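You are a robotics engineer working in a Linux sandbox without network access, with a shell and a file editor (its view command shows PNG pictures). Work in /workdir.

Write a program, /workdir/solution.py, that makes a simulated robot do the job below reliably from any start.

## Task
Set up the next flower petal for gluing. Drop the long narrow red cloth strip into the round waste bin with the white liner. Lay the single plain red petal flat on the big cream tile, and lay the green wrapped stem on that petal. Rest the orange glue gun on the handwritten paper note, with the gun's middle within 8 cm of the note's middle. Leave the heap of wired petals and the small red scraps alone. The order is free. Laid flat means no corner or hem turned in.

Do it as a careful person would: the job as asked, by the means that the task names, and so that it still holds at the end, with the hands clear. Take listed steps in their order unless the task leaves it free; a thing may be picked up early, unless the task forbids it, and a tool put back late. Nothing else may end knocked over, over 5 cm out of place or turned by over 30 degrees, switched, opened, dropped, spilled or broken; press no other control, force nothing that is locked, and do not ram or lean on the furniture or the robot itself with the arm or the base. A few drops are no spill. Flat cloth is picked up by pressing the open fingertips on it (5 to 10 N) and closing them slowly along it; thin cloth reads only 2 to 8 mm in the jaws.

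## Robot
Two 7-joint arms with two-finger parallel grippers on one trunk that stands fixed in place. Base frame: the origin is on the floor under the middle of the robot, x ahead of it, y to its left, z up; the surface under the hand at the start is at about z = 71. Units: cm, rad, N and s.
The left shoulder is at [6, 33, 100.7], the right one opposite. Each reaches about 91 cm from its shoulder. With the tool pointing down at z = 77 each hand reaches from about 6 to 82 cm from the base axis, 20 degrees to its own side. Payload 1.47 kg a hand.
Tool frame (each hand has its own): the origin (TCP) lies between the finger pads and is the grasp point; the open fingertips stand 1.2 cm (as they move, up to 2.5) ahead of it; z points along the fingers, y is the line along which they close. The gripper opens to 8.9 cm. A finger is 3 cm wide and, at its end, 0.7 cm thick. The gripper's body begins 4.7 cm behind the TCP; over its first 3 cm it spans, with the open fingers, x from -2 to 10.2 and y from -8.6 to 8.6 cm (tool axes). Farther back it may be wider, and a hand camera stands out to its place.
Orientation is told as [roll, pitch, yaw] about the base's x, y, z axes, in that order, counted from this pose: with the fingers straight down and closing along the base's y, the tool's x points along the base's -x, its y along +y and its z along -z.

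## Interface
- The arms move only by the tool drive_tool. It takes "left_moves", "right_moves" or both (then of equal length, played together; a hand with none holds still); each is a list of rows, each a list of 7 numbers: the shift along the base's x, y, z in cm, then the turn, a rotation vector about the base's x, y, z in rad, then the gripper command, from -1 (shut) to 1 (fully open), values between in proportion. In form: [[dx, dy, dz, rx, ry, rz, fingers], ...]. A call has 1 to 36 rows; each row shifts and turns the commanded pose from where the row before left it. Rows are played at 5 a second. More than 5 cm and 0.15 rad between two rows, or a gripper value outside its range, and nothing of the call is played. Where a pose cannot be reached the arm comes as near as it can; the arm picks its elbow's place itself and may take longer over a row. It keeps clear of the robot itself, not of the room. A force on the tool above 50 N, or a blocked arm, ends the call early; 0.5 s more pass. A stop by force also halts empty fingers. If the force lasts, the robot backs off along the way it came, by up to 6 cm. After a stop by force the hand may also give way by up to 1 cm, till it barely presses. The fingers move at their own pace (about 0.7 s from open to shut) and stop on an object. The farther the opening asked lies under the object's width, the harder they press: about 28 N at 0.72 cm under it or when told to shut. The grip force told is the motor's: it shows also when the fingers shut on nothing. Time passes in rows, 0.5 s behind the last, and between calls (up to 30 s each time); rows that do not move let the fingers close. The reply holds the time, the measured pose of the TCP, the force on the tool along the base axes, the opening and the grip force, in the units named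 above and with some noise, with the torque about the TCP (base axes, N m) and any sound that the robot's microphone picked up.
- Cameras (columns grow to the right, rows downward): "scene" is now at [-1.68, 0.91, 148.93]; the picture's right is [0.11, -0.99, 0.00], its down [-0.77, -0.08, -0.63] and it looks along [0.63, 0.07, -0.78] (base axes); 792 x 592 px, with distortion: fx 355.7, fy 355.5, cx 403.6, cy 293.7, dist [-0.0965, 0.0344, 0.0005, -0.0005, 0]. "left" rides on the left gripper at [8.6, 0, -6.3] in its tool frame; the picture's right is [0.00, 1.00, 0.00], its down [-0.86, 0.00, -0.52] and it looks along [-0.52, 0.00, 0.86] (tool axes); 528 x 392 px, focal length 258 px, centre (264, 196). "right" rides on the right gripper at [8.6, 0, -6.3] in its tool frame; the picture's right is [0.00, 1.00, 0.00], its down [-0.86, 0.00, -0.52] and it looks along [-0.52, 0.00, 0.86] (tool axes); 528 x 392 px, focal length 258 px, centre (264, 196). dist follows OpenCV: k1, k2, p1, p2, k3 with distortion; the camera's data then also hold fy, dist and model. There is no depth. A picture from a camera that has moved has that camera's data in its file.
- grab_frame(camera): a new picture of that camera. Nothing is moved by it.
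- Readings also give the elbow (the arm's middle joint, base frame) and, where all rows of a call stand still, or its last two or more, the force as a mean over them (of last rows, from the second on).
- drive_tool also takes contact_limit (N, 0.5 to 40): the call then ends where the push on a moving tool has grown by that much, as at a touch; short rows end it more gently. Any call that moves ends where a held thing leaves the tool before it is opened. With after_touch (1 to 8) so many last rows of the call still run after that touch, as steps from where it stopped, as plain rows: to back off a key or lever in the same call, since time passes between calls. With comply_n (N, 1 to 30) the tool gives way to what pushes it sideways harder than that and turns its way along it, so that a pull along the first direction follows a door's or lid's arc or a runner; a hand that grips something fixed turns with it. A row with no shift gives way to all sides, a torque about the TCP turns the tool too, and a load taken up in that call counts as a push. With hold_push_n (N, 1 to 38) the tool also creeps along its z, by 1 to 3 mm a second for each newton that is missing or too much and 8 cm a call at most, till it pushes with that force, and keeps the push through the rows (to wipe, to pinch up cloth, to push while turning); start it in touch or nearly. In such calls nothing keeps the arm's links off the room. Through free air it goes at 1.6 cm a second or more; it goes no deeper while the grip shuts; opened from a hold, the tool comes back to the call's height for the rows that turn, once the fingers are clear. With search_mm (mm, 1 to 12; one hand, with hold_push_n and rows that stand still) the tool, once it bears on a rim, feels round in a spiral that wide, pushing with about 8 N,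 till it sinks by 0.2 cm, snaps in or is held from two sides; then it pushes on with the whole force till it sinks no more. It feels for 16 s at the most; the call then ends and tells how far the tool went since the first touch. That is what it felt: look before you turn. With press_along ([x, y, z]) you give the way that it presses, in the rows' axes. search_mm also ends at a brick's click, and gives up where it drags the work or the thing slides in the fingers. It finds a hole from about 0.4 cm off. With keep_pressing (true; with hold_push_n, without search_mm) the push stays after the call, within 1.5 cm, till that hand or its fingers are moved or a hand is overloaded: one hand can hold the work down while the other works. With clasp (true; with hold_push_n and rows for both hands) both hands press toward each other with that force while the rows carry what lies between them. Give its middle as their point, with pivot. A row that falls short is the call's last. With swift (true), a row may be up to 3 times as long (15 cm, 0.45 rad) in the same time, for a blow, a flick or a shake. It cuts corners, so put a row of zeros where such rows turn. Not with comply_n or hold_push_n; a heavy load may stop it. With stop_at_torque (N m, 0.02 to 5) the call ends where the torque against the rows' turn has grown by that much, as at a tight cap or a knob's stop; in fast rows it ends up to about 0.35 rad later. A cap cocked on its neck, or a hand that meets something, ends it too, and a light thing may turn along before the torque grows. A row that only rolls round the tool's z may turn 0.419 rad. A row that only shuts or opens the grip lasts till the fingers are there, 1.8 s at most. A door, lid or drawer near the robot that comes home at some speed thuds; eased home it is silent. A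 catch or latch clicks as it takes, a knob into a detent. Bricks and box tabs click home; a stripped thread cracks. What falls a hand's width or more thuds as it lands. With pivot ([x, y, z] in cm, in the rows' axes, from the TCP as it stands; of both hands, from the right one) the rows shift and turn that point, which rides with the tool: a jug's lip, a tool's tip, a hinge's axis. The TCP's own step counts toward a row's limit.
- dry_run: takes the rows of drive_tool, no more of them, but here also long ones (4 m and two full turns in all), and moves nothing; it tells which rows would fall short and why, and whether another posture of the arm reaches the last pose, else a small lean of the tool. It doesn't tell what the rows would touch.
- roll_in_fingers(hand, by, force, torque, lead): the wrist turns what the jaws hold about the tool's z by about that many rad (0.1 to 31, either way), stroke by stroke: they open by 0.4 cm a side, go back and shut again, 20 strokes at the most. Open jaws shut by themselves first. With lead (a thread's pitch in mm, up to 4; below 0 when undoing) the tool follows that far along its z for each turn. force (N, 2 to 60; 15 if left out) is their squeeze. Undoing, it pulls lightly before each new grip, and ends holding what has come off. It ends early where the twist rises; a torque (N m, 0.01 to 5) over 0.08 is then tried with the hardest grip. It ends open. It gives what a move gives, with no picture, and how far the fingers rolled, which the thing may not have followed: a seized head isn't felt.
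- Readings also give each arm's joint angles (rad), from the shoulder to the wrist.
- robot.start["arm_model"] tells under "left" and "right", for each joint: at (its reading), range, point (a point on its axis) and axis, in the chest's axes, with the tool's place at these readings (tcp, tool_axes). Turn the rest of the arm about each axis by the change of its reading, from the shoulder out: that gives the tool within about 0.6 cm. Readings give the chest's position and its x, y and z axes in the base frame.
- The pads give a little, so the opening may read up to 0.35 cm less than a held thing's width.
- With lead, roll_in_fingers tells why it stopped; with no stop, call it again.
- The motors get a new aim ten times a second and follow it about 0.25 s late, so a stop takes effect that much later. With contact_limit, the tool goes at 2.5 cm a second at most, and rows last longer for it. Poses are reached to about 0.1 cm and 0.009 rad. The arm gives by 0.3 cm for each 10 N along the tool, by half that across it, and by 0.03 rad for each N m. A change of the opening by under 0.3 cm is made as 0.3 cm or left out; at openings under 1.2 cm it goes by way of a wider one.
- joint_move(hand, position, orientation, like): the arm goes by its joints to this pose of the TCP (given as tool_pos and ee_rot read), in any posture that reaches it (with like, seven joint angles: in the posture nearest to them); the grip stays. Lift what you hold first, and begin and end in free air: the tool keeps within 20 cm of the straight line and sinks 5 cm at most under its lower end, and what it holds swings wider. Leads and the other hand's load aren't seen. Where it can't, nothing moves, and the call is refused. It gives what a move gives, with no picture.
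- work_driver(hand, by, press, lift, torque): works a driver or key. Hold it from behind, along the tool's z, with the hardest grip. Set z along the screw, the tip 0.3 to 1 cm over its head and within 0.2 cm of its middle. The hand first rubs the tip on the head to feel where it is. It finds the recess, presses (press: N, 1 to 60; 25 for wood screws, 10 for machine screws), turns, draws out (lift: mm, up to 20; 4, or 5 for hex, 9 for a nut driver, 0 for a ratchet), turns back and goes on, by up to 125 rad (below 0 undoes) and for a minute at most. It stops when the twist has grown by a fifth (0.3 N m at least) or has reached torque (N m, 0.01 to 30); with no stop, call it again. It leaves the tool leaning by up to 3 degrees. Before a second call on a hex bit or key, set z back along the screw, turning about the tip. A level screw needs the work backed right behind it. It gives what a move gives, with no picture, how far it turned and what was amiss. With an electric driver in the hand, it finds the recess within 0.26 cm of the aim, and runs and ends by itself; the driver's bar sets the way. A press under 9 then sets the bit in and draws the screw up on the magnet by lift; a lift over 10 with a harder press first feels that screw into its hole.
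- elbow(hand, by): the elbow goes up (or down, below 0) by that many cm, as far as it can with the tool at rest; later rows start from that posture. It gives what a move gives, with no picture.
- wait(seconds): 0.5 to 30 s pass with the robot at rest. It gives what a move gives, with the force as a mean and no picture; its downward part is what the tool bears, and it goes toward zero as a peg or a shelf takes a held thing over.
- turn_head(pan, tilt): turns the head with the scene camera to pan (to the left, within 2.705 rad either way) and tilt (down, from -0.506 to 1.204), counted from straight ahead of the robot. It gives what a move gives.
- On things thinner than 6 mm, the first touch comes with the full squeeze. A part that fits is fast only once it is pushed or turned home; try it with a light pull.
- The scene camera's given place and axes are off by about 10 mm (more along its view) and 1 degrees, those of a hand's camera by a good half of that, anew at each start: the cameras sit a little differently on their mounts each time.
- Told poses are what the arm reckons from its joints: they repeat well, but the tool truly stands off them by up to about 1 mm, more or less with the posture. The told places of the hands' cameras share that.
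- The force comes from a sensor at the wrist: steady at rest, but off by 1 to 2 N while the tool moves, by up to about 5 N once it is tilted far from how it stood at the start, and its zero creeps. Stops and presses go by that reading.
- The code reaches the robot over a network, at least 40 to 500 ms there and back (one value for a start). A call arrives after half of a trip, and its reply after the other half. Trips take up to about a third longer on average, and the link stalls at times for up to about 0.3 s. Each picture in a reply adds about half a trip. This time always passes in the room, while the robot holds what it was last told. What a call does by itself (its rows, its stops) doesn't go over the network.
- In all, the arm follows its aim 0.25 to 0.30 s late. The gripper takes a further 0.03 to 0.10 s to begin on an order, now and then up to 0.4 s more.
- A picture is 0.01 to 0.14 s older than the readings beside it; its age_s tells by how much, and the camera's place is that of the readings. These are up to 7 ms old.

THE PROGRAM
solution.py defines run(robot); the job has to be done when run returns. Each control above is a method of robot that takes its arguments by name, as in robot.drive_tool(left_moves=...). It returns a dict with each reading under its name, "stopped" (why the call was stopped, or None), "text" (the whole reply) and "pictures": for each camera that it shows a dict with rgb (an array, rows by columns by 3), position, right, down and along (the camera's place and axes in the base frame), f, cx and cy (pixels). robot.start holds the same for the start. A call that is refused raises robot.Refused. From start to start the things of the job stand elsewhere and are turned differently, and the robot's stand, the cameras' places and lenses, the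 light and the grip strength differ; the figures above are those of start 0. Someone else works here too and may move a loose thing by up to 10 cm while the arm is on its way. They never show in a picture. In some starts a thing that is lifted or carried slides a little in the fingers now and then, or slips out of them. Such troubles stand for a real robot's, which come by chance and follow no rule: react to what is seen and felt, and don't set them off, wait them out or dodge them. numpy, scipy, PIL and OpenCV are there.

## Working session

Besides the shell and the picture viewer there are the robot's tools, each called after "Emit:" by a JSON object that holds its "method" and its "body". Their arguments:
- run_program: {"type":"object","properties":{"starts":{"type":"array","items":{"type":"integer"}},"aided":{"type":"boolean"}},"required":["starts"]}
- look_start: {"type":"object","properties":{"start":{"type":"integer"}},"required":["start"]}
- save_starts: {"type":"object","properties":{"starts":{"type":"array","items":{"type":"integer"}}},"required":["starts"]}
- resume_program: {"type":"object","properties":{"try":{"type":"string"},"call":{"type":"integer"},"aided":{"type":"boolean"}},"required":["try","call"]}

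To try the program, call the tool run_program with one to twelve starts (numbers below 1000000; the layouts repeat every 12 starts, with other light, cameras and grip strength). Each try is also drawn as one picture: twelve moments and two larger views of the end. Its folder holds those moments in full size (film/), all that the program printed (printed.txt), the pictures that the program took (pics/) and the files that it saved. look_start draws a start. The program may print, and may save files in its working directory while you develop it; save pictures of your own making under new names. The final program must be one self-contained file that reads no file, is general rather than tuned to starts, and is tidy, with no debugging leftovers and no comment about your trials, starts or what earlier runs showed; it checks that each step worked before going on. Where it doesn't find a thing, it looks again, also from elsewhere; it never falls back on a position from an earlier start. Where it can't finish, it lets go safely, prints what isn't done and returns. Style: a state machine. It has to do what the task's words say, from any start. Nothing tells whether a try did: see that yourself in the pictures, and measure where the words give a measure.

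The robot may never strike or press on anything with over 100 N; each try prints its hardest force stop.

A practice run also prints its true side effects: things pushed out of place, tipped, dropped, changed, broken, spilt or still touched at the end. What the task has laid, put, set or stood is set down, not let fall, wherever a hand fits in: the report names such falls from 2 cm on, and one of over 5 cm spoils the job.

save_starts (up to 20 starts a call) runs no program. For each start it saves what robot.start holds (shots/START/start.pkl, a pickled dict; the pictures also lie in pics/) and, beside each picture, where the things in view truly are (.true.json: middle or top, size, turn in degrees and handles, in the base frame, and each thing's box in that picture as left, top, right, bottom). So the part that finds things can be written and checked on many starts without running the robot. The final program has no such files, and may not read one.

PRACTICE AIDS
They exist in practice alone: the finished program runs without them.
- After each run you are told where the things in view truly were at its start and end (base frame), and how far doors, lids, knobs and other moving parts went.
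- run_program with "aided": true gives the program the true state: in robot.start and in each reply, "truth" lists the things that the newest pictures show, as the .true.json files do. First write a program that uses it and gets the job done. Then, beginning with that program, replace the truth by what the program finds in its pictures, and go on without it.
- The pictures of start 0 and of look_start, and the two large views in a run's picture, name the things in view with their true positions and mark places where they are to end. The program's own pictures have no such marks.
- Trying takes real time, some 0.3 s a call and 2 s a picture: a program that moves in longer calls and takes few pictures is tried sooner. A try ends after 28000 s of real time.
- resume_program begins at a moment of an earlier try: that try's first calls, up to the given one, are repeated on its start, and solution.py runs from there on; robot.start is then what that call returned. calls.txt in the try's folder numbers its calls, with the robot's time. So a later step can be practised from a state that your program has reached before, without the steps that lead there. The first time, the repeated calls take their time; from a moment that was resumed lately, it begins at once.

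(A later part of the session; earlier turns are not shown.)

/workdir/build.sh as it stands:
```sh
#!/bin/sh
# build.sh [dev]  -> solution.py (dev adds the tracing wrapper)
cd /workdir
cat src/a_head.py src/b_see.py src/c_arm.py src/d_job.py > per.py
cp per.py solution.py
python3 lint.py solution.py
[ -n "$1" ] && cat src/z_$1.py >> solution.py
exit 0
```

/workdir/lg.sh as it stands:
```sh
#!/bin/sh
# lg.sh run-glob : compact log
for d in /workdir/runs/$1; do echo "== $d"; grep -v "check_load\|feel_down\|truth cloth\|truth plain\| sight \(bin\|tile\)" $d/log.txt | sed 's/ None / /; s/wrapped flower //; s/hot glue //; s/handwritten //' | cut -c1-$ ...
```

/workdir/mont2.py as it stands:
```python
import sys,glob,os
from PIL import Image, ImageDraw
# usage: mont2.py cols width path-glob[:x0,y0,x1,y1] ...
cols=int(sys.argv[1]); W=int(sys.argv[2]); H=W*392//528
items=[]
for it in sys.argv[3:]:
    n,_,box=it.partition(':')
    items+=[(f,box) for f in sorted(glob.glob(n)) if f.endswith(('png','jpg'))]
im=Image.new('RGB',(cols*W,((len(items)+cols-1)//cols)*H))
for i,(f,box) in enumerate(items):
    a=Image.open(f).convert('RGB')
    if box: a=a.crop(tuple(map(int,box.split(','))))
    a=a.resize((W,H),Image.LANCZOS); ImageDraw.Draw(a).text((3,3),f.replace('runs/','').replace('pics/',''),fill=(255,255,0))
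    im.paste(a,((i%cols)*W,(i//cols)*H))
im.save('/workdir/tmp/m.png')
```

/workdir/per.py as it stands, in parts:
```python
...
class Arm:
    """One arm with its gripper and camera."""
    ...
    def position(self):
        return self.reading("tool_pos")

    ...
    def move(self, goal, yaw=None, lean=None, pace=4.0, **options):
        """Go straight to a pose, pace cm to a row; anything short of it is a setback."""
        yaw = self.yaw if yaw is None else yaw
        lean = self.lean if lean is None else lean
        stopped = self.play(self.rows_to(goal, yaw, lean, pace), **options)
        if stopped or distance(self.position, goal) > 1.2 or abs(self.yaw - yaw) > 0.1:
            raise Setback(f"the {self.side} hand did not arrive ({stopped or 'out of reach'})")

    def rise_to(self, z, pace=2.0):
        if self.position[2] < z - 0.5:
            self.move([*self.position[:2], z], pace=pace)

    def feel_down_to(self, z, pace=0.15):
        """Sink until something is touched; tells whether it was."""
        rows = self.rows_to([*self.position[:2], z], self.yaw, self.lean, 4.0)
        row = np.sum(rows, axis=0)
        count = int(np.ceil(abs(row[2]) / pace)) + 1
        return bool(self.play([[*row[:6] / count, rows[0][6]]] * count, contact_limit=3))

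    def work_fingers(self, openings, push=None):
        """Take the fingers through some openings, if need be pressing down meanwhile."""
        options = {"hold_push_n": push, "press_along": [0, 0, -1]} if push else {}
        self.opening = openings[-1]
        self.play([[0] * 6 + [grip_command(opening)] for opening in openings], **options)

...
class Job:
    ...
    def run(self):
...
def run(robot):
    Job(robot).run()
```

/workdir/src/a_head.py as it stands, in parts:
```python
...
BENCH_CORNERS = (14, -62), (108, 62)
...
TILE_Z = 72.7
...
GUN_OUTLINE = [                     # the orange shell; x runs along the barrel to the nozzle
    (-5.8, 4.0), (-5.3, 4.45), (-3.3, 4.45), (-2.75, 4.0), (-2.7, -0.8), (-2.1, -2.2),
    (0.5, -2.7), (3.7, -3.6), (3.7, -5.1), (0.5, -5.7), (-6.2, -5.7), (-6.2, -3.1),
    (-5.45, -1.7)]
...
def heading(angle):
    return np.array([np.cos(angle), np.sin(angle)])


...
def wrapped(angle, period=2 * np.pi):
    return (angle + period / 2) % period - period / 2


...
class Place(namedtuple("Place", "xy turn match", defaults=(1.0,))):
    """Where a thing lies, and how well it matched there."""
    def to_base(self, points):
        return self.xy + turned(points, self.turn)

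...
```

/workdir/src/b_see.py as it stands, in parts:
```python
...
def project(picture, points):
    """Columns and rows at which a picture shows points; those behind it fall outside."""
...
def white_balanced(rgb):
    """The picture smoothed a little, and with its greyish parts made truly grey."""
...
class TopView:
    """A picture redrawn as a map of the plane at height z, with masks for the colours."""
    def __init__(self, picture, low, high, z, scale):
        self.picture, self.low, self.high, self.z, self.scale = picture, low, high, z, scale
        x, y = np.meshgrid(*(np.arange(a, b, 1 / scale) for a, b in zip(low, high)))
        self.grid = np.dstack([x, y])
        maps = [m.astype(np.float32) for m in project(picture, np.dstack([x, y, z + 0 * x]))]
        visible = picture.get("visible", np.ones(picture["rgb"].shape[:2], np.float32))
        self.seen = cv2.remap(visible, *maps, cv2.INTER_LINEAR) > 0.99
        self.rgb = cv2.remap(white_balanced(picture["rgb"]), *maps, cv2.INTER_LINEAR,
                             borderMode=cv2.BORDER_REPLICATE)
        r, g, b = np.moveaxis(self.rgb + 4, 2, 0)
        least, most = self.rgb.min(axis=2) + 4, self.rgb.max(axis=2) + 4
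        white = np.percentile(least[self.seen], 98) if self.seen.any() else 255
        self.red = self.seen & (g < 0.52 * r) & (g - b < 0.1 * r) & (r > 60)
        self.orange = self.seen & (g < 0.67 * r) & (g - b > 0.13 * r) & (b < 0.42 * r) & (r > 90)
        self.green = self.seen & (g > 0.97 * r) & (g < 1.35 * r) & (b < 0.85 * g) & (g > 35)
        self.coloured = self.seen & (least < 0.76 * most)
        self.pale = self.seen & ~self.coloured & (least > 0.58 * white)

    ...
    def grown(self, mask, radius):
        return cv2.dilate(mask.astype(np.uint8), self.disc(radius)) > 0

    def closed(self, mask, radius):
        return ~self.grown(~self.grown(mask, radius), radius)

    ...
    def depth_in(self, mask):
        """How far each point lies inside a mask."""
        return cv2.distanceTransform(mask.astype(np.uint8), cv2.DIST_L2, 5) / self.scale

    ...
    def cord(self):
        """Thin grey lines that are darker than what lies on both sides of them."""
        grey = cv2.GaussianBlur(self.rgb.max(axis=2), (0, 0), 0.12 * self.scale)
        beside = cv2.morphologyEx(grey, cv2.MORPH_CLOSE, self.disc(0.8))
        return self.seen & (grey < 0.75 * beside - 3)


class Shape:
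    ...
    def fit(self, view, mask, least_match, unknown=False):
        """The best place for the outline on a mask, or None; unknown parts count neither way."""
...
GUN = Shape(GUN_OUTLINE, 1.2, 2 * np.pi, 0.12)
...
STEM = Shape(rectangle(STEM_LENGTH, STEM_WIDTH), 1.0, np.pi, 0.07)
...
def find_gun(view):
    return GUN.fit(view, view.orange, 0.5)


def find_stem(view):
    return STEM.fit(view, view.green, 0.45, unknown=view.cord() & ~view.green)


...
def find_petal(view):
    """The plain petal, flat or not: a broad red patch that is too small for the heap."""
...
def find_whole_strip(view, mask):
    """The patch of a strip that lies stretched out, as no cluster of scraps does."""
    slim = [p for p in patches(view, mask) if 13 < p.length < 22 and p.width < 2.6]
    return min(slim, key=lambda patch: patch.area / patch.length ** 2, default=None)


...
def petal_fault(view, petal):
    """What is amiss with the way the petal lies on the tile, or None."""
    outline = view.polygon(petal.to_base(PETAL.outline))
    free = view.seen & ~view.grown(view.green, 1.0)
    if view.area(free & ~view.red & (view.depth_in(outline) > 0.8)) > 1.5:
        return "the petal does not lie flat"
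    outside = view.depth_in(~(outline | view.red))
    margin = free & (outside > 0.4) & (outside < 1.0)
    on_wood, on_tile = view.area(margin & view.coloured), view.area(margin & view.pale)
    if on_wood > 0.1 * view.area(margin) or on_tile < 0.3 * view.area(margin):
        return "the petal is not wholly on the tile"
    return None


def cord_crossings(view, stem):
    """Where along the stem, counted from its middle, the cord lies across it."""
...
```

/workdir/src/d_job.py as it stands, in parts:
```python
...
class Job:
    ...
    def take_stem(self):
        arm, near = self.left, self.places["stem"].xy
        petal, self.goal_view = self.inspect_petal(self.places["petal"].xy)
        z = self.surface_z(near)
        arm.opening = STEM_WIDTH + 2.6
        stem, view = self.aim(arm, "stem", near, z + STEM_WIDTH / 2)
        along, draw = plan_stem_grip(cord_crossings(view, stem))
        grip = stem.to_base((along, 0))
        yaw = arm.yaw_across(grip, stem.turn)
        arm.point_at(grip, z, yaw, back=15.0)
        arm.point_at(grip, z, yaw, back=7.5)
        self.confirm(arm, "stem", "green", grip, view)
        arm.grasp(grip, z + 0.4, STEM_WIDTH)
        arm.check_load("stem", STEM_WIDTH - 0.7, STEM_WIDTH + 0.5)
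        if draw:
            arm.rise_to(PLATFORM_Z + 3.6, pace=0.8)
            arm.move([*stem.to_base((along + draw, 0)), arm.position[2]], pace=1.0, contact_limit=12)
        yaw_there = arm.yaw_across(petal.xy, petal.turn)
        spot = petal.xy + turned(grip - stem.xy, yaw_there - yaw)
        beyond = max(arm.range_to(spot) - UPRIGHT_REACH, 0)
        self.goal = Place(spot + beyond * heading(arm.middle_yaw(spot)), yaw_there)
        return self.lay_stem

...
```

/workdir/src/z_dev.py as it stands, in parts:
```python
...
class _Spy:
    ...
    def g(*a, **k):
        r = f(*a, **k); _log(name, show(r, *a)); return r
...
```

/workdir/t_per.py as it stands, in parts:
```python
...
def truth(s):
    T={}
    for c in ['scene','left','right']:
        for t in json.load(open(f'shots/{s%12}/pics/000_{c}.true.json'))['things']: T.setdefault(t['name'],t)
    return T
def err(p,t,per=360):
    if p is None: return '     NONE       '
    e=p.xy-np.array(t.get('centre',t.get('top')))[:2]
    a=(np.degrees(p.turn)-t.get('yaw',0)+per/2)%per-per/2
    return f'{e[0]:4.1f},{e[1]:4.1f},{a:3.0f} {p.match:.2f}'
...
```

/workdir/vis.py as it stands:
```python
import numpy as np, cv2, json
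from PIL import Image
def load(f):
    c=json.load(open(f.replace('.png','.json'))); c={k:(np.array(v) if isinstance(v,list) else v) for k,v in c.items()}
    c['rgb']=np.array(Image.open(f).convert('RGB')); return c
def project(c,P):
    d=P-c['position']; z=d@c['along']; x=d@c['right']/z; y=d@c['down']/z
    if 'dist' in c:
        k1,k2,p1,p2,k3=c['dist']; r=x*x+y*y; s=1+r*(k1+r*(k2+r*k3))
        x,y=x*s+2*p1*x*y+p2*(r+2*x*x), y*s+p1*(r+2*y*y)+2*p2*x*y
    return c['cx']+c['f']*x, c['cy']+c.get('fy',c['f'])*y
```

View /workdir/tmp/m.png

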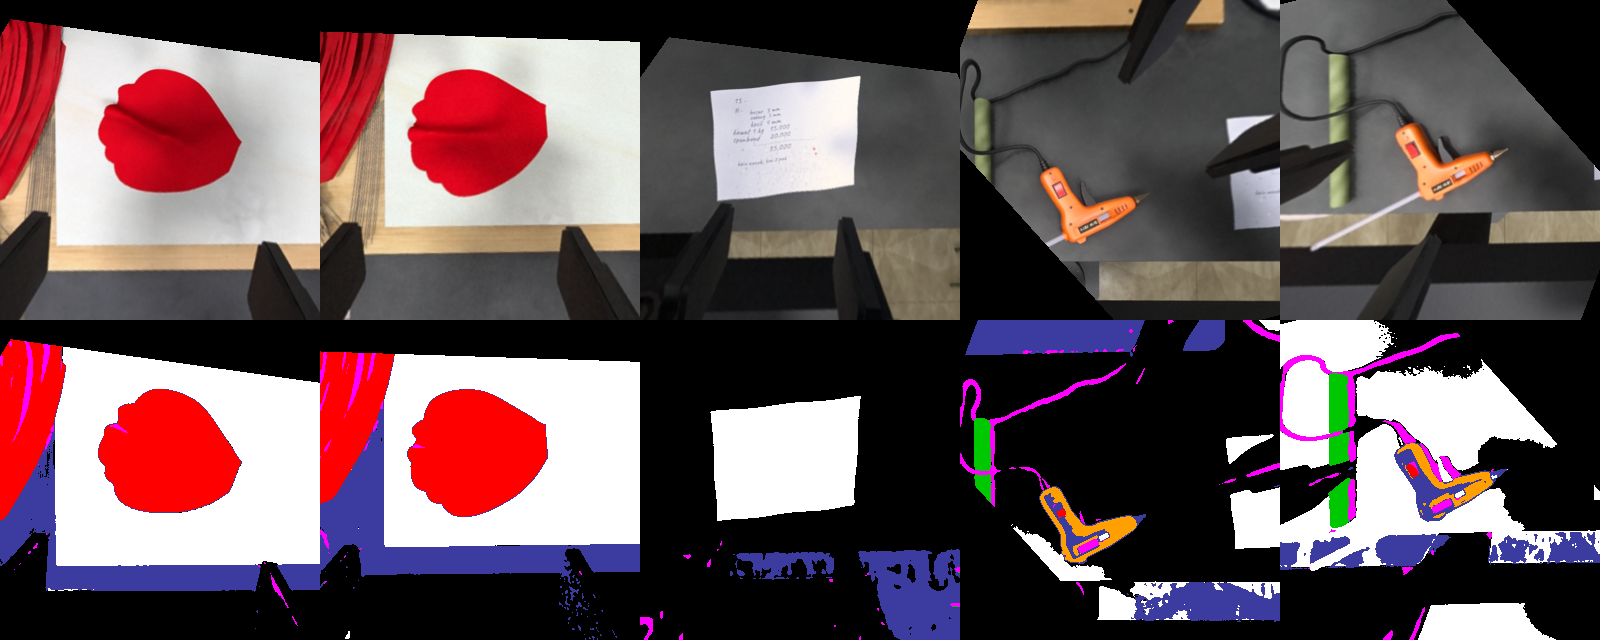

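```bash
cd /workdir && cat > t4.py <<'EOF'
from t_per import *
import matplotlib; matplotlib.use('Agg')
EOF
cat > t4.py <<'EOF'
from t_per import *
from PIL import Image
# scatter of (g/r,b/r) for gun, board, stem, petal pixels in hand + scene pictures, truth from start state
fs=[]
for s in range(20): fs+=[(s,f'shots/{s}/pics/000_{c}.png') for c in ('scene','left','right')]
for d in sorted(glob.glob('runs/00[45]_start*')):
    fs+=[(int(d.split('start')[1]),f) for f in sorted(glob.glob(d+'/pics/*right.png'))[1:5]]
fs+=[(7,f) for f in sorted(glob.glob('runs/009_start7/pics/*right.png'))[-3:]]
rows={'gun':[],'board':[],'stem':[],'petal':[]}
for s,f in fs:
    T=truth(s); c=load(f); im=white_balanced(c['rgb'])+4
    def take(P,z):
        u,v=project(c,np.c_[P,z+0*P[:,0]]); ok=(u>0)&(u<im.shape[1]-1)&(v>0)&(v<(235 if 'scene' not in f else 590))
        return im[v[ok].astype(int),u[ok].astype(int)]
    t=T['hot glue gun']; g=np.random.uniform(-8,8,(6000,2)); g=g[[cv2.pointPolygonTest(np.float32(GUN_OUTLINE),tuple(p),True)>.3 for p in g]]
    x=take(Place(np.array(t['centre'][:2]),np.radians(t['yaw'])).to_base(g),73); x=x[x[:,2]<.75*x[:,0]]; x=x[x[:,1]>1.12*x[:,2]]
    if len(x)>200 and 'scene' not in f: rows['gun'].append(x)
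    b=np.array(T['work tile']['top'][:2])+np.random.uniform((-24,-39),(-19,-22),(500,2)); x=take(b,72); x=x[x[:,2]<.8*x[:,0]]
    if len(x)>200: rows['board'].append(x)
for k in ('gun','board'):
    X=np.vstack(rows[k]); print(k,len(rows[k]))
    for lo,hi in ((60,150),(150,200),(200,240),(240,300)):
        x=X[(X[:,0]>=lo)&(X[:,0]<hi)]
        if len(x): print('  r',lo,hi,len(x),'g/r',np.percentile(x[:,1]/x[:,0],[1,10,50,90,99]).round(2),'b/r',np.percentile(x[:,2]/x[:,0],[1,10,50,90,99]).round(2),'hue',np.percentile((x[:,1]-x[:,2])/(x[:,0]-x[:,2]),[1,10,50,90,99]).round(2))
c=load(sorted(glob.glob('runs/009_start7/pics/*right.png'))[-1]); im=white_balanced(c['rgb'])+4; x=im.reshape(-1,3); x=x[(x[:,0]>200)&(x[:,2]<.72*x[:,0])]
print('overexposed g/r',np.percentile(x[:,1]/x[:,0],[1,10,50,90,99]).round(2),'b/r',np.percentile(x[:,2]/x[:,0],[1,10,50,90,99]).round(2),'hue',np.percentile((x[:,1]-x[:,2])/(x[:,0]-x[:,2]),[1,10,50,90,99]).round(2))
EOF
python3 t4.py
```

```text
gun 67
  r 60 150 7063 g/r [0.21 0.39 0.47 0.68 0.87] b/r [0.04 0.08 0.25 0.55 0.73] hue [0.05 0.21 0.31 0.38 0.55]
  r 150 200 12887 g/r [0.3  0.42 0.47 0.61 0.75] b/r [0.04 0.1  0.23 0.43 0.62] hue [0.09 0.26 0.33 0.38 0.42]
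  r 200 240 11990 g/r [0.41 0.44 0.5  0.62 0.76] b/r [0.06 0.13 0.25 0.44 0.62] hue [0.18 0.28 0.34 0.39 0.44]
  r 240 300 17929 g/r [0.45 0.5  0.6  0.74 0.86] b/r [0.12 0.2  0.35 0.55 0.69] hue [0.27 0.32 0.39 0.47 0.58]
board 80
  r 60 150 6011 g/r [0.69 0.74 0.78 0.8  0.84] b/r [0.37 0.46 0.51 0.58 0.68] hue [0.47 0.51 0.54 0.56 0.58]
  r 150 200 19255 g/r [0.77 0.78 0.79 0.8  0.82] b/r [0.49 0.51 0.53 0.55 0.59] hue [0.52 0.54 0.56 0.57 0.58]
  r 200 240 7183 g/r [0.78 0.79 0.8  0.81 0.82] b/r [0.51 0.52 0.54 0.56 0.58] hue [0.54 0.55 0.56 0.57 0.58]
  r 240 300 902 g/r [0.79 0.79 0.8  0.83 0.86] b/r [0.52 0.53 0.55 0.57 0.6 ] hue [0.55 0.55 0.56 0.59 0.65]
overexposed g/r [0.3  0.46 0.69 0.81 0.83] b/r [0.09 0.18 0.46 0.58 0.65] hue [0.01 0.34 0.42 0.55 0.57]
```

```bash
cd /workdir && cat > ed.py <<'EOF'
def sub(p,a,b):
    p='/workdir/src/'+p; s=open(p).read(); assert s.count(a)==1,(p,a,s.count(a)); open(p,'w').write(s.replace(a,b))
EOF
python3 - <<'EOF'
from ed import sub
sub('b_see.py','''        self.red = self.seen & (g < 0.52 * r) & (g - b < 0.1 * r) & (r > 60)
        self.orange = self.seen & (g < 0.67 * r) & (g - b > 0.13 * r) & (b < 0.42 * r) & (r > 90)
''','''        hue = (g - b) / np.maximum(r - b, 1)    # 0 for red, 1 for yellow
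        self.red = self.seen & (g < 0.55 * r) & (hue < 0.14) & (r > 50)
        self.orange = self.seen & (b < 0.66 * r) & (hue > 0.18) & (hue < 0.48) & (r > 80)
''')
sub('b_see.py',"    return GUN.fit(view, view.orange, 0.5)","    return GUN.fit(view, ndimage.binary_fill_holes(view.closed(view.orange, 0.3)), 0.55)")
sub('b_see.py','''    outside = view.depth_in(~(outline | view.red))
''','''    outside = view.depth_in(~(outline | view.red & view.grown(outline, 1.0)))
''')
sub('d_job.py','''            arm.move([*stem.to_base((along + draw, 0)), arm.position[2]], pace=1.0, contact_limit=12)
''','''            free = stem.to_base((along + draw, 0))
            arm.move([*free, arm.position[2]], pace=1.0, contact_limit=12)
''')
EOF
./build.sh dev; cat > t5.py <<'EOF'
from t_per import *
def hv(f,z,xy):
    c=load(f); c['visible']=np.ones(c['rgb'].shape[:2],'f4'); c['visible'][240:]=0; xy=np.array(xy); return TopView(c,xy-22,xy+22,z,8)
for f,xy in ((sorted(glob.glob('runs/009_start7/pics/*left.png'))[-1],(73,23)),(sorted(glob.glob('runs/009_start6/pics/*left.png'))[-1],(75,31)),('runs/008_start0/pics/099_left.png',(68,33))):
    v=hv(f,72.7,xy); p=find_petal(v); print(p,petal_fault(v,p))
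for f in sorted(glob.glob('runs/009_start7/pics/*right.png'))[-2:]:
    print(find_gun(hv(f,72.3,(33,-5))))
v=hv(f,72,(35,9)); s=find_stem(v); print(s, s and cord_crossings(v,s))
out=[]
for d in sorted(glob.glob('runs/00[45]_start*')):
    T=truth(int(d.split('start')[1])); g=T['hot glue gun']; t=T['wrapped flower stem']
    r=[err(find_gun(hv(f,72.3,g['centre'][:2])),g) for f in sorted(glob.glob(d+'/pics/*right.png'))[1:3]]
    v=hv(sorted(glob.glob(d+'/pics/*left.png'))[-3],72,t['centre'][:2]); s=find_stem(v)
    v2=TopView(load(sorted(glob.glob(d+'/pics/*scene.png'))[1]),*BENCH_CORNERS,72,4)
    print(d[5:],r,err(find_gun(v2),g),'stem',err(s,t,180),s and cord_crossings(v,s), find_whole_strip(v2,v2.red) is not None)
EOF
python3 t5.py
```

```text
unused local contour in __init__
unused globals []
unused methods []
long lines []
Place(xy=array([72.90130665, 22.82485587]), turn=np.float64(1.1301351923396998), match=np.float64(0.7610805156015064)) None
Place(xy=array([75.37583259, 31.6257128 ]), turn=np.float64(1.5712845618396294), match=np.float64(0.8253239764467195)) None
Place(xy=array([66.65945521, 33.61836222]), turn=np.float64(0.0327820158584462), match=np.float64(0.8751252457643969)) None
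Place(xy=array([33.31161538, -6.18039321]), turn=np.float64(-1.073221109860178), match=np.float64(0.9239492009897929))
Place(xy=array([33.72190694, -5.05960209]), turn=np.float64(-1.0736105026455096), match=np.float64(0.869459774654734))
Place(xy=array([35.38924419,  9.36194208]), turn=np.float64(3.121282110837826), match=np.float64(0.5834068790567044)) [-2.    -1.875 -1.75  -1.625 -1.5   -1.375]
004_start1 [' 0.5, 0.2,  0 0.93', '-0.2,-0.4,  2 0.92'] -1.6,-0.1,  1 0.69 stem -0.9, 0.8,  1 0.92 [] True
004_start2 [' 0.1,-0.2,  1 0.75', '-0.1, 0.1,  1 0.85'] -0.5, 1.7,  1 0.81 stem -2.6,15.8, 23 0.57 [] True
004_start3 ['-0.7, 0.5,  1 0.87', ' 0.3,-0.1,  1 0.79']  0.1,-0.1,  1 0.68 stem -0.7, 0.5, -0 0.83 [] True
004_start7 ['-0.5,-0.1,  2 0.91', ' 0.5, 0.3,  1 0.90']  1.2,-1.7, -1 0.68 stem  0.0,-0.4, -0 0.97 [] True
004_start8 ['-0.5, 0.1,  1 0.88', ' 0.7,-0.2,  0 0.92']  1.2, 1.1,  0 0.71 stem -0.6, 0.3, -1 0.96 [] True
004_start9 ['-0.1,-1.0,  2 0.84', '-0.2, 0.5,  1 0.87'] -1.3, 1.2,  2 0.78 stem -10.0, 8.5,-84 0.54 [] True
005_start14 ['-0.1, 0.3,  1 0.80', '-0.2,-0.4,  1 0.91']  2.2,-2.7,  1 0.70 stem  0.2,-0.8,  0 0.84 [] True
005_start15 ['-0.5,-0.1,  1 0.91', ' 0.3, 0.6,  2 0.83']  1.2, 1.0,  1 0.68 stem -0.3, 0.3, -0 0.85 [] True
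005_start19 ['-0.2,-0.2,  1 0.90', ' 0.3, 0.5,  0 0.88']  0.3,-0.0,  0 0.74 stem -0.4, 0.3,  0 0.84 [] True
005_start21 [' 0.0,-0.4,  2 0.85', ' 0.1, 0.4,  1 0.87']  0.7, 1.5,  0 0.64 stem  0.0,-0.3,  1 0.88 [] True
005_start23 [' 0.4,-0.2,  0 0.76', ' 0.1, 0.2,  1 0.83'] -0.5,-1.3,  2 0.80 stem  0.0, 0.3,  0 0.90 [] True
```

```bash
cd /workdir && sed -i 's/STEM.fit(view, view.green, 0.45,/STEM.fit(view, view.green, 0.52,/' src/b_see.py && ./build.sh dev
```

```text
unused local contour in __init__
unused globals []
unused methods []
long lines []
```

Emit:
{"method": "run_program", "body": {"starts": [7], "aided": true}}

```text
start 7: the program ran to its end; ended at 344 s after 129 calls; force stops 0; side effects: none; picture: runs/010_start7/film.png
truly, at the start (base frame, cm): cloth strip middle [74.1, 8.3, 72.9], its own corners [[82.2, 11.2, 72.9], [65.6, 6.8, 72.8], [66.0, 5.4, 72.7], [82.6, 9.7, 72.8]], 100% lying open; waste bin middle [66.2, -34.2, 61.8], turned -90.0 degrees; plain petal middle [35.9, 25.0, 71.2], its own corners [[29.2, 29.7, 71.0], [26.7, 22.0, 71.0], [40.8, 18.3, 71.0], [43.0, 29.8, 71.0]], 100% lying open; work tile top [78.8, 17.0, 72.7], turned -90.0 degrees; wrapped flower stem middle [35.0, 9.0, 72.0], turned 0.0 degrees; hot glue gun middle [33.5, -5.7, 72.3], turned -63.0 degrees; handwritten note middle [36.0, -35.0, 71.0], its own corners [[27.5, -25.5, 71.0], [29.4, -44.5, 71.0], [44.7, -45.6, 71.0], [42.7, -24.5, 71.0]], 100% lying open; glue gun switch middle [32.6, -1.3, 73.7], turned to 12.0 degrees (shut -12.0, open 12.0); glue gun trigger middle [31.8, -5.1, 72.3], turned to -0.0 degrees (shut 0.0, open 22.0); glue gun cord middle [64.1, -2.9, 73.8]; stem wire middle [65.3, 38.2, 72.1], turned -4.0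 degrees; stem wire middle [65.0, 39.1, 72.1], turned -5.0 degrees; stem wire middle [64.0, 40.6, 72.1], turned -7.0 degrees; stem wire middle [65.3, 38.8, 72.1], turned -5.0 degrees; stem wire middle [63.9, 40.9, 72.1], turned -7.0 degrees; stem wire middle [66.1, 37.9, 72.1], turned -4.0 degrees
truly, at the end (base frame, cm): cloth strip middle [64.1, -36.6, 53.7], its own corners [[71.6, -38.9, 53.5], [58.8, -33.6, 57.9], [58.9, -32.3, 57.1], [71.8, -37.7, 52.6]], 84% lying open; waste bin middle [66.2, -34.2, 61.8], turned -90.0 degrees; plain petal middle [73.7, 23.1, 73.0], its own corners [[66.8, 18.9, 72.7], [72.8, 13.5, 72.7], [81.7, 25.0, 74.0], [72.2, 31.5, 73.2]], 100% lying open; work tile top [78.8, 17.0, 72.7], turned -90.0 degrees; wrapped flower stem middle [71.4, 22.5, 73.8], turned 65.0 degrees; hot glue gun middle [41.5, -35.6, 72.3], turned 10.0 degrees; handwritten note middle [36.1, -35.1, 71.0], its own corners [[27.5, -25.6, 71.0], [29.6, -44.6, 71.0], [44.8, -45.6, 71.0], [42.7, -24.5, 71.0]], 100% lying open; glue gun switch middle [37.1, -35.2, 73.7], turned to 12.0 degrees (shut -12.0, open 12.0); glue gun trigger middle [40.4, -37.0, 72.4], turned to -0.0 degrees (shut 0.0, open 22.0); glue stick in the gun middle [28.5, -42.5, 72.4], slid to 0.0 (shut 0.0, open 9.0); stem wire middle [63.9, 40.9, 72.1], turned -7.0 degrees; stem wire middle [64.0, 40.6, 72.1], turned -7.0 degrees; stem wire middle [64.2, 41.2, 72.1], turned -7.0 degrees; stem wire middle [65.0, 39.1, 72.1], turned -5.0 degrees; stem wire middle [65.0, 40.3, 72.1], turned -7.0 degrees; stem wire middle [65.0, 40.0, 72.1], turned -6.0 degrees
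truly, parts that move: glue gun switch turns from -12 (shut) to 12 (open) degrees: 12 at the start, 12 to 12 on the way, 12 at the end; glue gun trigger turns from 0 (shut) to 22 (open) degrees: -0 at the start, -0 to -0 on the way, -0 at the end; glue stick in the gun slides from 0 (shut) to 90 (open) mm: 0 at the start, 0 to 0 on the way, 0 at the end
Setback in check_gun: the gun is not near the note's middle
Done: drop the strip into the bin
Done: lay the petal flat on the tile
Done: lay the stem on the petal
Done: rest the glue gun on the note
```

```bash
cd /workdir && ./lg.sh '010_start7'
```

```text
== /workdir/runs/010_start7
[  4   6.3] survey [] bin:0.84 note:0.87 gun:0.65 tile:0.86 petal:0.76 stem:0.81 strip:1.00
[  9  21.3] aim_twice bin=[65.9, -34.1] 0 m0.66 err[-0.3, 0.1] shift[-0.15, 0.36]
[ 13  28.0] changed_share 0.000
[ 17  53.5] pinch right p[70.5, 7.4, 75.5] yaw-2.78 lean0.33 gap0.33 gf0.7 F[0.7, 0.1, 6.9]
[ 26  74.9] survey ['strip'] bin:0.84 note:0.87 gun:0.65 tile:0.86 petal:0.76 stem:0.80
[ 28  82.8] plan_petal [73.1, 22.5] turn60 margin14.0
[ 30  88.1] sight petal=[35.2, 24.7] -1 m0.91 err[-0.7, -0.3]
[ 33  95.6] sight petal=[35.9, 25.4] -1 m0.91 err[-0.0, 0.4]
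[ 33  95.6] aim_twice petal=[35.5, 25.0] -1 m0.91 err[-0.4, 0.0] shift[0.43, -0.23]
[ 36 100.9] changed_share 0.000
[ 40 112.0] pinch left p[39.2, 25.0, 73.6] yaw3.13 lean0.01 gap0.2 gf21.1 F[0.1, -0.8, 5.2]
[ 50 133.7] sight petal=[72.6, 22.8] 65 m0.90 err[-0.3, -0.3]
[ 50 133.7] petal_fault missing[0.2, 0.0, 0.0] red206 true open 1.0 top 74.0
[ 53 139.2] survey ['petal', 'strip'] bin:0.84 note:0.87 gun:0.65 tile:0.86 petal:0.82 stem:0.80
[ 55 146.6] sight petal=[72.6, 22.8] 65 m0.90 err[-0.3, -0.3]
[ 55 146.6] petal_fault missing[0.2, 0.0, 0.0] red206 true open 1.0 top 74.0
[ 57 151.2] sight stem=[35.7, 8.9] 0 m0.89 err[0.7, -0.1]
[ 57 151.2] plan_stem_grip [-2.2, -12.5] crossings[0.2, 0.4, 0.5, 0.6, 0.8]
[ 60 155.4] changed_share 0.007
[ 63 162.8] grasp left p[33.5, 8.8, 73.8] yaw3.16 lean0.00 gap1.88 gf20.6 F[-0.5, 0.2, 0.1]
[ 64 164.7]    truth stem [35.0, 8.9, 72.0] -> [35.0, 8.9, 75.8] 1.0 2 None
[ 65 170.5]    truth stem [35.0, 8.9, 75.8] -> [22.6, 8.8, 75.8] 1.0 1 None
[ 66 183.3]    truth stem [22.6, 8.8, 75.8] -> [51.2, 16.5, 76.0] 37.0 1 None
[ 67 193.2]    truth stem [51.2, 16.5, 76.0] -> [72.4, 22.1, 76.1] 65.0 1 None
[ 68 193.2] changed_share 0.011
[ 69 198.5]    truth stem [72.4, 22.0, 76.2] -> [72.5, 22.0, 73.8] 65.0 1 None
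[ 74 207.4] sight petal=[73.4, 23.0] 67 m0.93 err[-0.3, -0.1]
[ 74 207.4] petal_fault missing[0.0, 0.0, 0.0] red173 true open 1.0 top 74.2
[ 77 212.9] survey ['petal', 'stem', 'strip'] bin:0.84 note:0.87 gun:0.65 tile:0.86 petal:0.68 stem:0.52
[ 79 220.3] sight note=[35.9, -35.1] 94 m0.73 err[-0.1, -0.1]
[ 81 225.7] sight gun=[33.5, -5.8] -61 m0.93 err[-0.0, -0.1]
[ 84 233.3] sight gun=[33.6, -5.5] -62 m0.87 err[0.1, 0.2]
[ 84 233.3] aim_twice gun=[33.5, -5.6] -62 m0.87 err[0.0, 0.1] shift[-0.26, 0.51]
[ 84 233.3] plan_gun [40.5, -33.2] off[4.6, 1.9] swing22 tip[19.9, -21.6]
[ 87 238.9] changed_share 0.000
[ 90 246.5] grasp right p[34.4, -0.3, 74.0] yaw-2.64 lean-0.00 gap3.0 gf21.2 F[-0.5, -0.3, -0.3]
[ 91 248.3]    truth gun [33.5, -5.7, 72.3] -> [33.5, -5.6, 75.6] -64.0 1 None
[ 92 260.6]    truth gun [33.5, -5.6, 75.6] -> [40.5, -33.2, 75.4] -42.0 3 None
[ 93 265.5]    truth gun [40.5, -33.2, 75.4] -> [40.5, -33.1, 72.5] -42.0 3 None
[ 95 269.3]    truth gun [40.5, -33.1, 72.3] -> [42.3, -31.8, 72.3] -11.0 0 None
[100 278.2] sight note=[36.3, -35.2] 95 m0.70 err[0.3, -0.1]
[103 283.2] survey ['petal', 'stem', 'strip'] bin:0.84 note:0.78 gun:0.70 tile:0.86 petal:0.68
[105 291.3] sight note=[36.3, -35.2] 95 m0.71 err[0.3, -0.1]
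[107 295.8] sight gun=[42.1, -31.0] -2 m0.90 err[0.0, 0.2]
[110 303.3] sight gun=[42.1, -31.1] -2 m0.88 err[-0.0, 0.1]
[110 303.3] aim_twice gun=[42.1, -31.0] -2 m0.88 err[0.0, 0.2] shift[-0.23, 0.47]
[110 303.3] plan_gun [41.3, -35.2] off[5.0, 0.0] swing18 tip[19.9, -45.5]
[113 306.9] changed_share 0.000
[116 314.4] grasp right p[37.9, -27.6, 74.2] yaw-4.75 lean-0.00 gap3.0 gf21.3 F[0.1, -0.2, -0.2]
[117 316.3]    truth gun [42.1, -31.2, 72.3] -> [42.1, -31.2, 75.6] -4.0 0 None
[118 319.5]    truth gun [42.1, -31.2, 75.6] -> [41.3, -35.4, 75.6] 14.0 0 None
[119 324.5]    truth gun [41.3, -35.4, 75.6] -> [41.3, -35.4, 72.8] 14.0 0 None
[126 338.3] sight note=[36.3, -35.3] 96 m0.71 err[0.2, -0.2]
[129 343.5] survey ['gun', 'petal', 'stem', 'strip'] bin:0.84 note:0.85 gun:0.74 tile:0.86 petal:0.68
```

```bash
cd /workdir && R=runs/010_start7/pics; ls $R/*.png | xargs -n1 basename | tr '\n' ' '; python3 - <<'EOF'
import glob,subprocess
R='/workdir/runs/010_start7/pics/'
L=sorted(glob.glob(R+'*left.png')); S=sorted(glob.glob(R+'*scene.png')); G=sorted(glob.glob(R+'*right.png'))
subprocess.run(['python3','mont2.py','4','480',L[-5],L[-4],L[-3],L[-2],L[-1]]+[s+':200,170,640,496' for s in S[-3:]])
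EOF
```

```text
000_left.png 000_right.png 000_scene.png 005_scene.png 008_right.png 012_right.png 015_right.png 017_right.png 035_scene.png 038_left.png 041_left.png 045_left.png 049_left.png 067_left.png 071_scene.png 073_left.png 076_left.png 080_left.png 091_left.png 098_left.png 101_scene.png 103_right.png 106_right.png 109_right.png 113_right.png 128_right.png 131_scene.png 133_right.png 135_right.png 139_right.png 142_right.png 157_right.png 160_scene.png 
```

View /workdir/tmp/m.png

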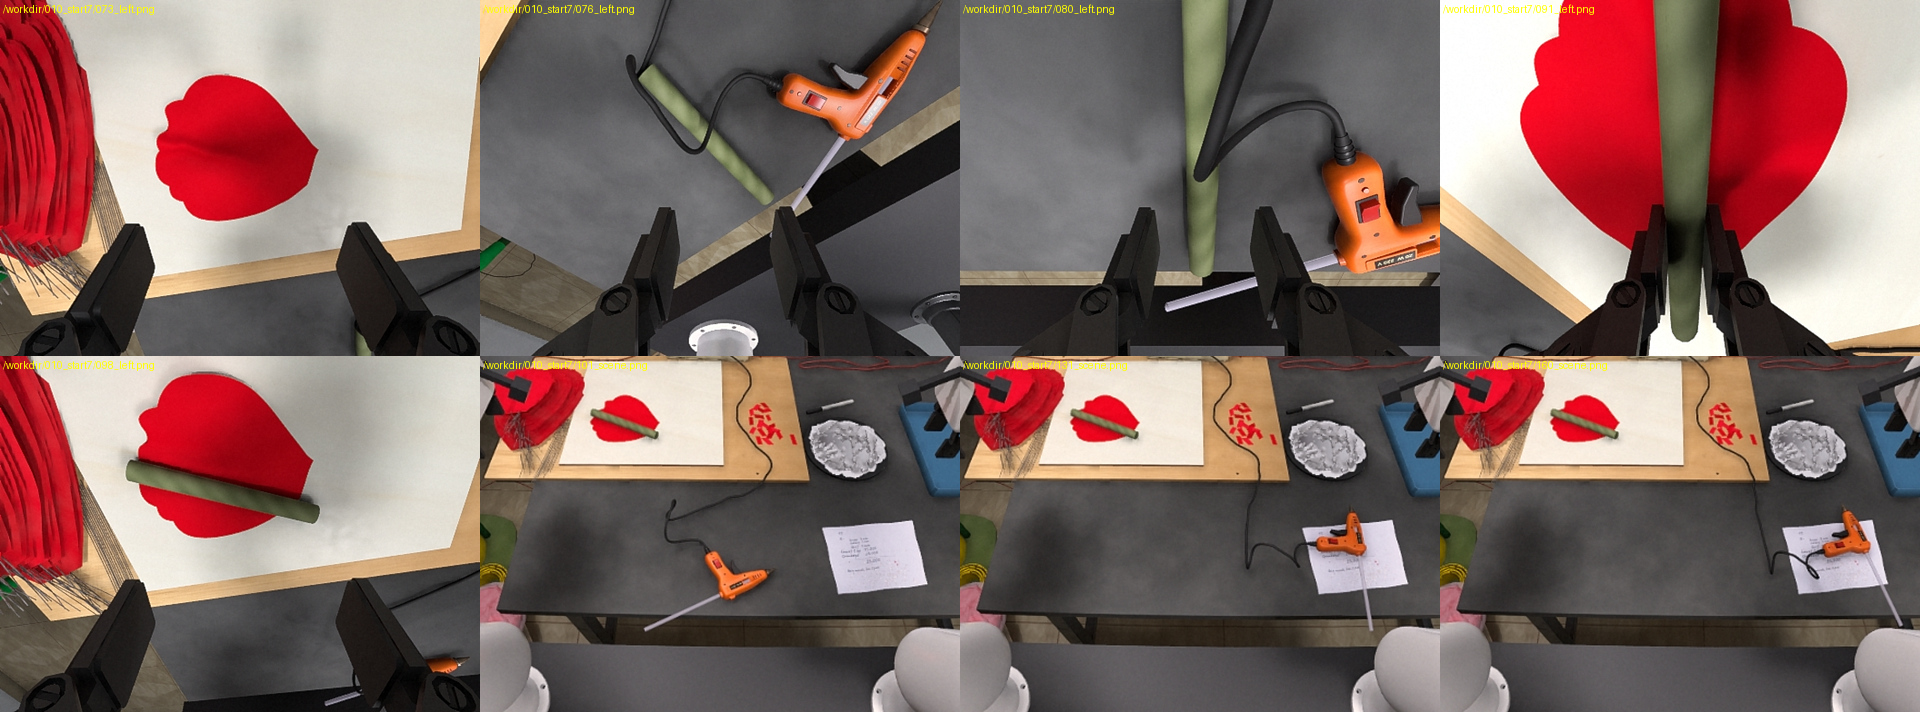

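```bash
cd /workdir
grep -n "" runs/010_start7/calls.txt | sed -n 52,66p | cut -c1-170
cat > src/z_x1.py <<'EOF'

def run(robot):
    arm = Arm(robot, "left"); arm.yaw = 3.14 + wrapped(arm.yaw - 3.14); arm.opening = 0
    def st(tag):
        r = robot.grab_frame(camera="left"); t = [t for t in r["truth"] if t["name"] == "plain petal"][0]
        print(tag, t["centre"], "top", t["top_z"], t["lies_open"], [c[2] for c in t["own_corners"]])
    spot = arm.position[:2].copy(); out = -heading(arm.yaw)
    arm.feel_down_to(TILE_Z + 1.5); arm.work_fingers([0] * 5, push=4)
    arm.work_fingers(np.arange(1.3, 4.5, 0.4), push=4); st("open4")
    arm.work_fingers(np.arange(4.5, 7, 0.4), push=4); st("open7")
    arm.rise_to(80); st("up"); robot.wait(seconds=5); st("later")
    for d in (3, -3):
        arm.opening = 1.3; arm.move([*spot + d * out, 77.5]); arm.feel_down_to(74); arm.work_fingers([1.3] * 5, push=6); st(f"press{d}")
        arm.work_fingers(np.arange(1.7, 6.5, 0.4), push=6); st("spread"); arm.rise_to(80); robot.wait(seconds=3); st("up")
    for d in (3, 0):
        arm.opening = 0; arm.move([*spot + d * out, 77.5]); arm.feel_down_to(74); arm.work_fingers([0] * 10, push=15); arm.rise_to(80); robot.wait(seconds=3); st(f"stamp{d}")
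EOF
./build.sh x1
```

```text
52:52 139.2 s turn_head
53:53 139.5 s grab_frame
54:54 146.6 s drive_tool
55:55 146.9 s grab_frame
56:56 151.2 s drive_tool
57:57 151.5 s grab_frame
58:58 153.9 s drive_tool
59:59 155.4 s drive_tool
60:60 155.7 s grab_frame
61:61 157.4 s drive_tool
62:62 160.7 s drive_tool
63:63 162.8 s drive_tool
64:64 164.7 s drive_tool
65:65 170.5 s drive_tool
66:66 183.3 s drive_tool
unused local contour in __init__
unused globals []
unused methods []
long lines []
```

```bash
cd /workdir && sed -n '/^\[ 4[0-7]/p' runs/010_start7/log.txt | cut -c1-140
```

```text
[ 40 112.0] pinch None left p[39.2, 25.0, 73.6] yaw3.13 lean0.01 gap0.2 gf21.1 F[0.1, -0.8, 5.2]
[ 40 112.0] check_load None left p[39.2, 25.0, 73.6] yaw3.13 lean0.01 gap0.2 gf21.1 F[0.1, -0.8, 5.2]
[ 41 114.3]    truth plain petal [36.3, 24.9, 72.0] -> [36.1, 24.9, 80.7] None None 0.75 84.5
[ 41 114.3] check_load None left p[39.0, 25.0, 83.4] yaw3.13 lean0.01 gap0.2 gf20.7 F[0.1, 0.4, -0.1]
[ 42 117.8]    truth plain petal [36.1, 24.9, 80.7] -> [69.6, 23.5, 81.2] None None 0.75 85.2
[ 42 117.8] check_load None left p[70.9, 26.1, 83.7] yaw4.19 lean-0.00 gap0.2 gf21.0 F[-0.2, 0.1, 0.1]
[ 43 120.5]    truth plain petal [69.6, 23.5, 81.2] -> [73.3, 23.0, 74.2] None None 0.8 78.5
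[ 43 120.5] check_load None left p[74.8, 25.6, 76.2] yaw4.19 lean-0.00 gap0.2 gf21.0 F[-0.5, 0.9, -0.3]
[ 44 123.1] feel_down_to True left p[74.8, 25.5, 75.5] yaw4.19 lean-0.00 gap0.2 gf20.9 F[-0.6, 0.2, 0.7]
[ 46 127.7]    truth plain petal [73.4, 23.0, 73.8] -> [72.9, 23.1, 72.9] None None 1.0 73.8
```

Emit:
{"method": "resume_program", "body": {"try": "010_start7", "call": 43, "aided": true}}

```text
start 7: the program crashed; ended at 188 s after 32 calls; force stops 0; side effects: none; picture: runs/011_start7/film.png
truly, at the start (base frame, cm): cloth strip middle [74.1, 8.3, 72.9], its own corners [[82.2, 11.2, 72.9], [65.6, 6.8, 72.8], [66.0, 5.4, 72.7], [82.6, 9.7, 72.8]], 100% lying open; waste bin middle [66.2, -34.2, 61.8], turned -90.0 degrees; plain petal middle [35.9, 25.0, 71.2], its own corners [[29.2, 29.7, 71.0], [26.7, 22.0, 71.0], [40.8, 18.3, 71.0], [43.0, 29.8, 71.0]], 100% lying open; work tile top [78.8, 17.0, 72.7], turned -90.0 degrees; wrapped flower stem middle [35.0, 9.0, 72.0], turned 0.0 degrees; hot glue gun middle [33.5, -5.7, 72.3], turned -63.0 degrees; handwritten note middle [36.0, -35.0, 71.0], its own corners [[27.5, -25.5, 71.0], [29.4, -44.5, 71.0], [44.7, -45.6, 71.0], [42.7, -24.5, 71.0]], 100% lying open; glue gun switch middle [32.6, -1.3, 73.7], turned to 12.0 degrees (shut -12.0, open 12.0); glue gun trigger middle [31.8, -5.1, 72.3], turned to -0.0 degrees (shut 0.0, open 22.0); glue gun cord middle [64.1, -2.9, 73.8]; stem wire middle [65.3, 38.2, 72.1], turned -4.0 degrees; stem wire middle [65.0, 39.1, 72.1], turned -5.0 degrees; stem wire middle [64.0, 40.6, 72.1], turned -7.0 degrees; stem wire middle [65.3, 38.8, 72.1], turned -5.0 degrees; stem wire middle [63.9, 40.9, 72.1], turned -7.0 degrees;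 stem wire middle [66.1, 37.9, 72.1], turned -4.0 degrees
truly, at the end (base frame, cm): cloth strip middle [64.1, -36.6, 53.7], its own corners [[71.6, -38.9, 53.5], [58.8, -33.6, 57.9], [58.9, -32.3, 57.1], [71.8, -37.7, 52.6]], 84% lying open; waste bin middle [66.2, -34.2, 61.8], turned -90.0 degrees; plain petal middle [74.2, 22.3, 72.9], its own corners [[67.2, 18.3, 72.7], [73.0, 12.8, 72.7], [82.4, 23.9, 72.9], [72.9, 30.8, 73.1]], 100% lying open; work tile top [78.8, 17.0, 72.7], turned -90.0 degrees; wrapped flower stem middle [35.0, 9.0, 72.0], turned 0.0 degrees; hot glue gun middle [33.5, -5.7, 72.3], turned -63.0 degrees; handwritten note middle [36.0, -35.0, 71.0], its own corners [[27.5, -25.5, 71.0], [29.4, -44.5, 71.0], [44.7, -45.6, 71.0], [42.7, -24.5, 71.0]], 100% lying open; ceramic work tile middle [78.8, 17.0, 72.3], turned -90.0 degrees; stem wire middle [65.3, 38.2, 72.1], turned -4.0 degrees; stem wire middle [65.3, 38.8, 72.1], turned -5.0 degrees; stem wire middle [65.6, 39.4, 72.1], turned -6.0 degrees; stem wire middle [65.0, 39.1, 72.1], turned -5.0 degrees; stem wire middle [65.6, 39.7, 72.1], turned -6.0 degrees; stem wire middle [65.0, 40.0, 72.1], turned -6.0 degrees; stem wire middle [65.0, 40.3, 72.1], turned -7.0 degrees; stem wire middle [63.9, 40.9, 72.1], turned -7.0 degrees
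truly, parts that move: glue gun switch turns from -12 (shut) to 12 (open) degrees: 12 at the start, 12 to 12 on the way, 12 at the end; glue gun trigger turns from 0 (shut) to 22 (open) degrees: -0 at the start, -0 to -0 on the way, -0 at the end; glue stick in the gun slides from 0 (shut) to 90 (open) mm: 0 at the start, 0 to 0 on the way, 0 at the end
open4 [73.0, 23.0, 72.9] top 73.7 1.0 [72.8, 72.7, 72.9, 72.9]
open7 [73.9, 22.5, 72.9] top 73.7 1.0 [72.9, 72.7, 72.7, 72.7]
up [73.8, 22.5, 73.0] top 73.6 1.0 [72.8, 72.7, 73.3, 73.0]
later [73.8, 22.5, 73.0] top 73.6 1.0 [72.8, 72.7, 73.3, 73.0]
press3 [74.0, 22.4, 73.1] top 73.6 1.0 [73.0, 73.0, 73.4, 73.4]
spread [74.1, 22.4, 73.1] top 74.6 1.0 [73.7, 73.5, 72.9, 72.8]
up [74.1, 22.3, 73.0] top 73.7 1.0 [73.1, 72.9, 73.1, 73.2]
press-3 [74.3, 22.3, 73.0] top 73.9 1.0 [72.7, 72.7, 73.6, 72.8]
spread [74.3, 22.3, 72.8] top 73.2 1.0 [72.7, 72.7, 72.7, 72.9]
up [74.4, 22.3, 72.9] top 73.3 1.0 [72.7, 72.7, 72.9, 73.1]
Traceback (most recent call last):
  File "solution.py", line 1014, in run
    arm.opening = 0; arm.move([*spot + d * out, 77.5]); arm.feel_down_to(74); arm.work_fingers([0] * 10, push=15); arm.rise_to(80); robot.wait(seconds=3); st(f"stamp{d}")
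                                                                                                                   ~~~~~~~~~~~^^^^
  File "solution.py", line 456, in rise_to
    self.move([*self.position[:2], z], pace=pace)
    ~~~~~~~~~^^^^^^^^^^^^^^^^^^^^^^^^^^^^^^^^^^^^
  File "solution.py", line 452, in move
    raise Setback(f"the {self.side} hand did not arrive ({stopped or 'out of reach'})")
<run_path>.Setback: the left hand did not arrive (out of reach)
```

```bash
cd /workdir && cat > t6.py <<'EOF'
from t_per import *
from PIL import Image
v=TopView(load('runs/010_start7/pics/160_scene.png'),np.array((58,5)),np.array((90,40)),72,8)
a=np.clip(v.rgb,0,255).astype('u1'); m=np.zeros_like(a)
m[v.coloured]=(60,60,160); m[v.pale]=(255,255,255); m[v.red]=(255,0,0); m[v.orange]=(255,160,0); m[v.green]=(0,200,0); m[v.cord()&~v.green]=(255,0,255)
Image.fromarray(np.hstack([a,m])).resize((1024,560)).save('tmp/m.png')
for z in (72,73,73.8):
    v=TopView(load('runs/010_start7/pics/160_scene.png'),*BENCH_CORNERS,z,4); print(z,STEM.fit(v,v.green,0,unknown=v.cord()&~v.green), STEM.fit(v,v.green,0,unknown=v.grown(v.green,.6)&~v.green&~v.red&~v.pale))
EOF
python3 t6.py
```

```text
72 Place(xy=array([74.74322708, 20.13612586]), turn=np.float64(1.0934473119379247), match=np.float64(0.5156854916259979)) Place(xy=array([75.70195121, 21.93074133]), turn=np.float64(1.1045059009189888), match=np.float64(0.8906671565930345))
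73 Place(xy=array([73.81617883, 20.00562385]), turn=np.float64(1.0919959019277652), match=np.float64(0.510130778563301)) Place(xy=array([73.86249971, 20.05933587]), turn=np.float64(1.100996970178521), match=np.float64(0.8862297214083125))
73.8 Place(xy=array([73.483816  , 20.74828563]), turn=np.float64(1.0966601026405876), match=np.float64(0.5139931900017121)) Place(xy=array([73.65130643, 20.98674791]), turn=np.float64(1.1036269104205196), match=np.float64(0.8848810901144459))
```

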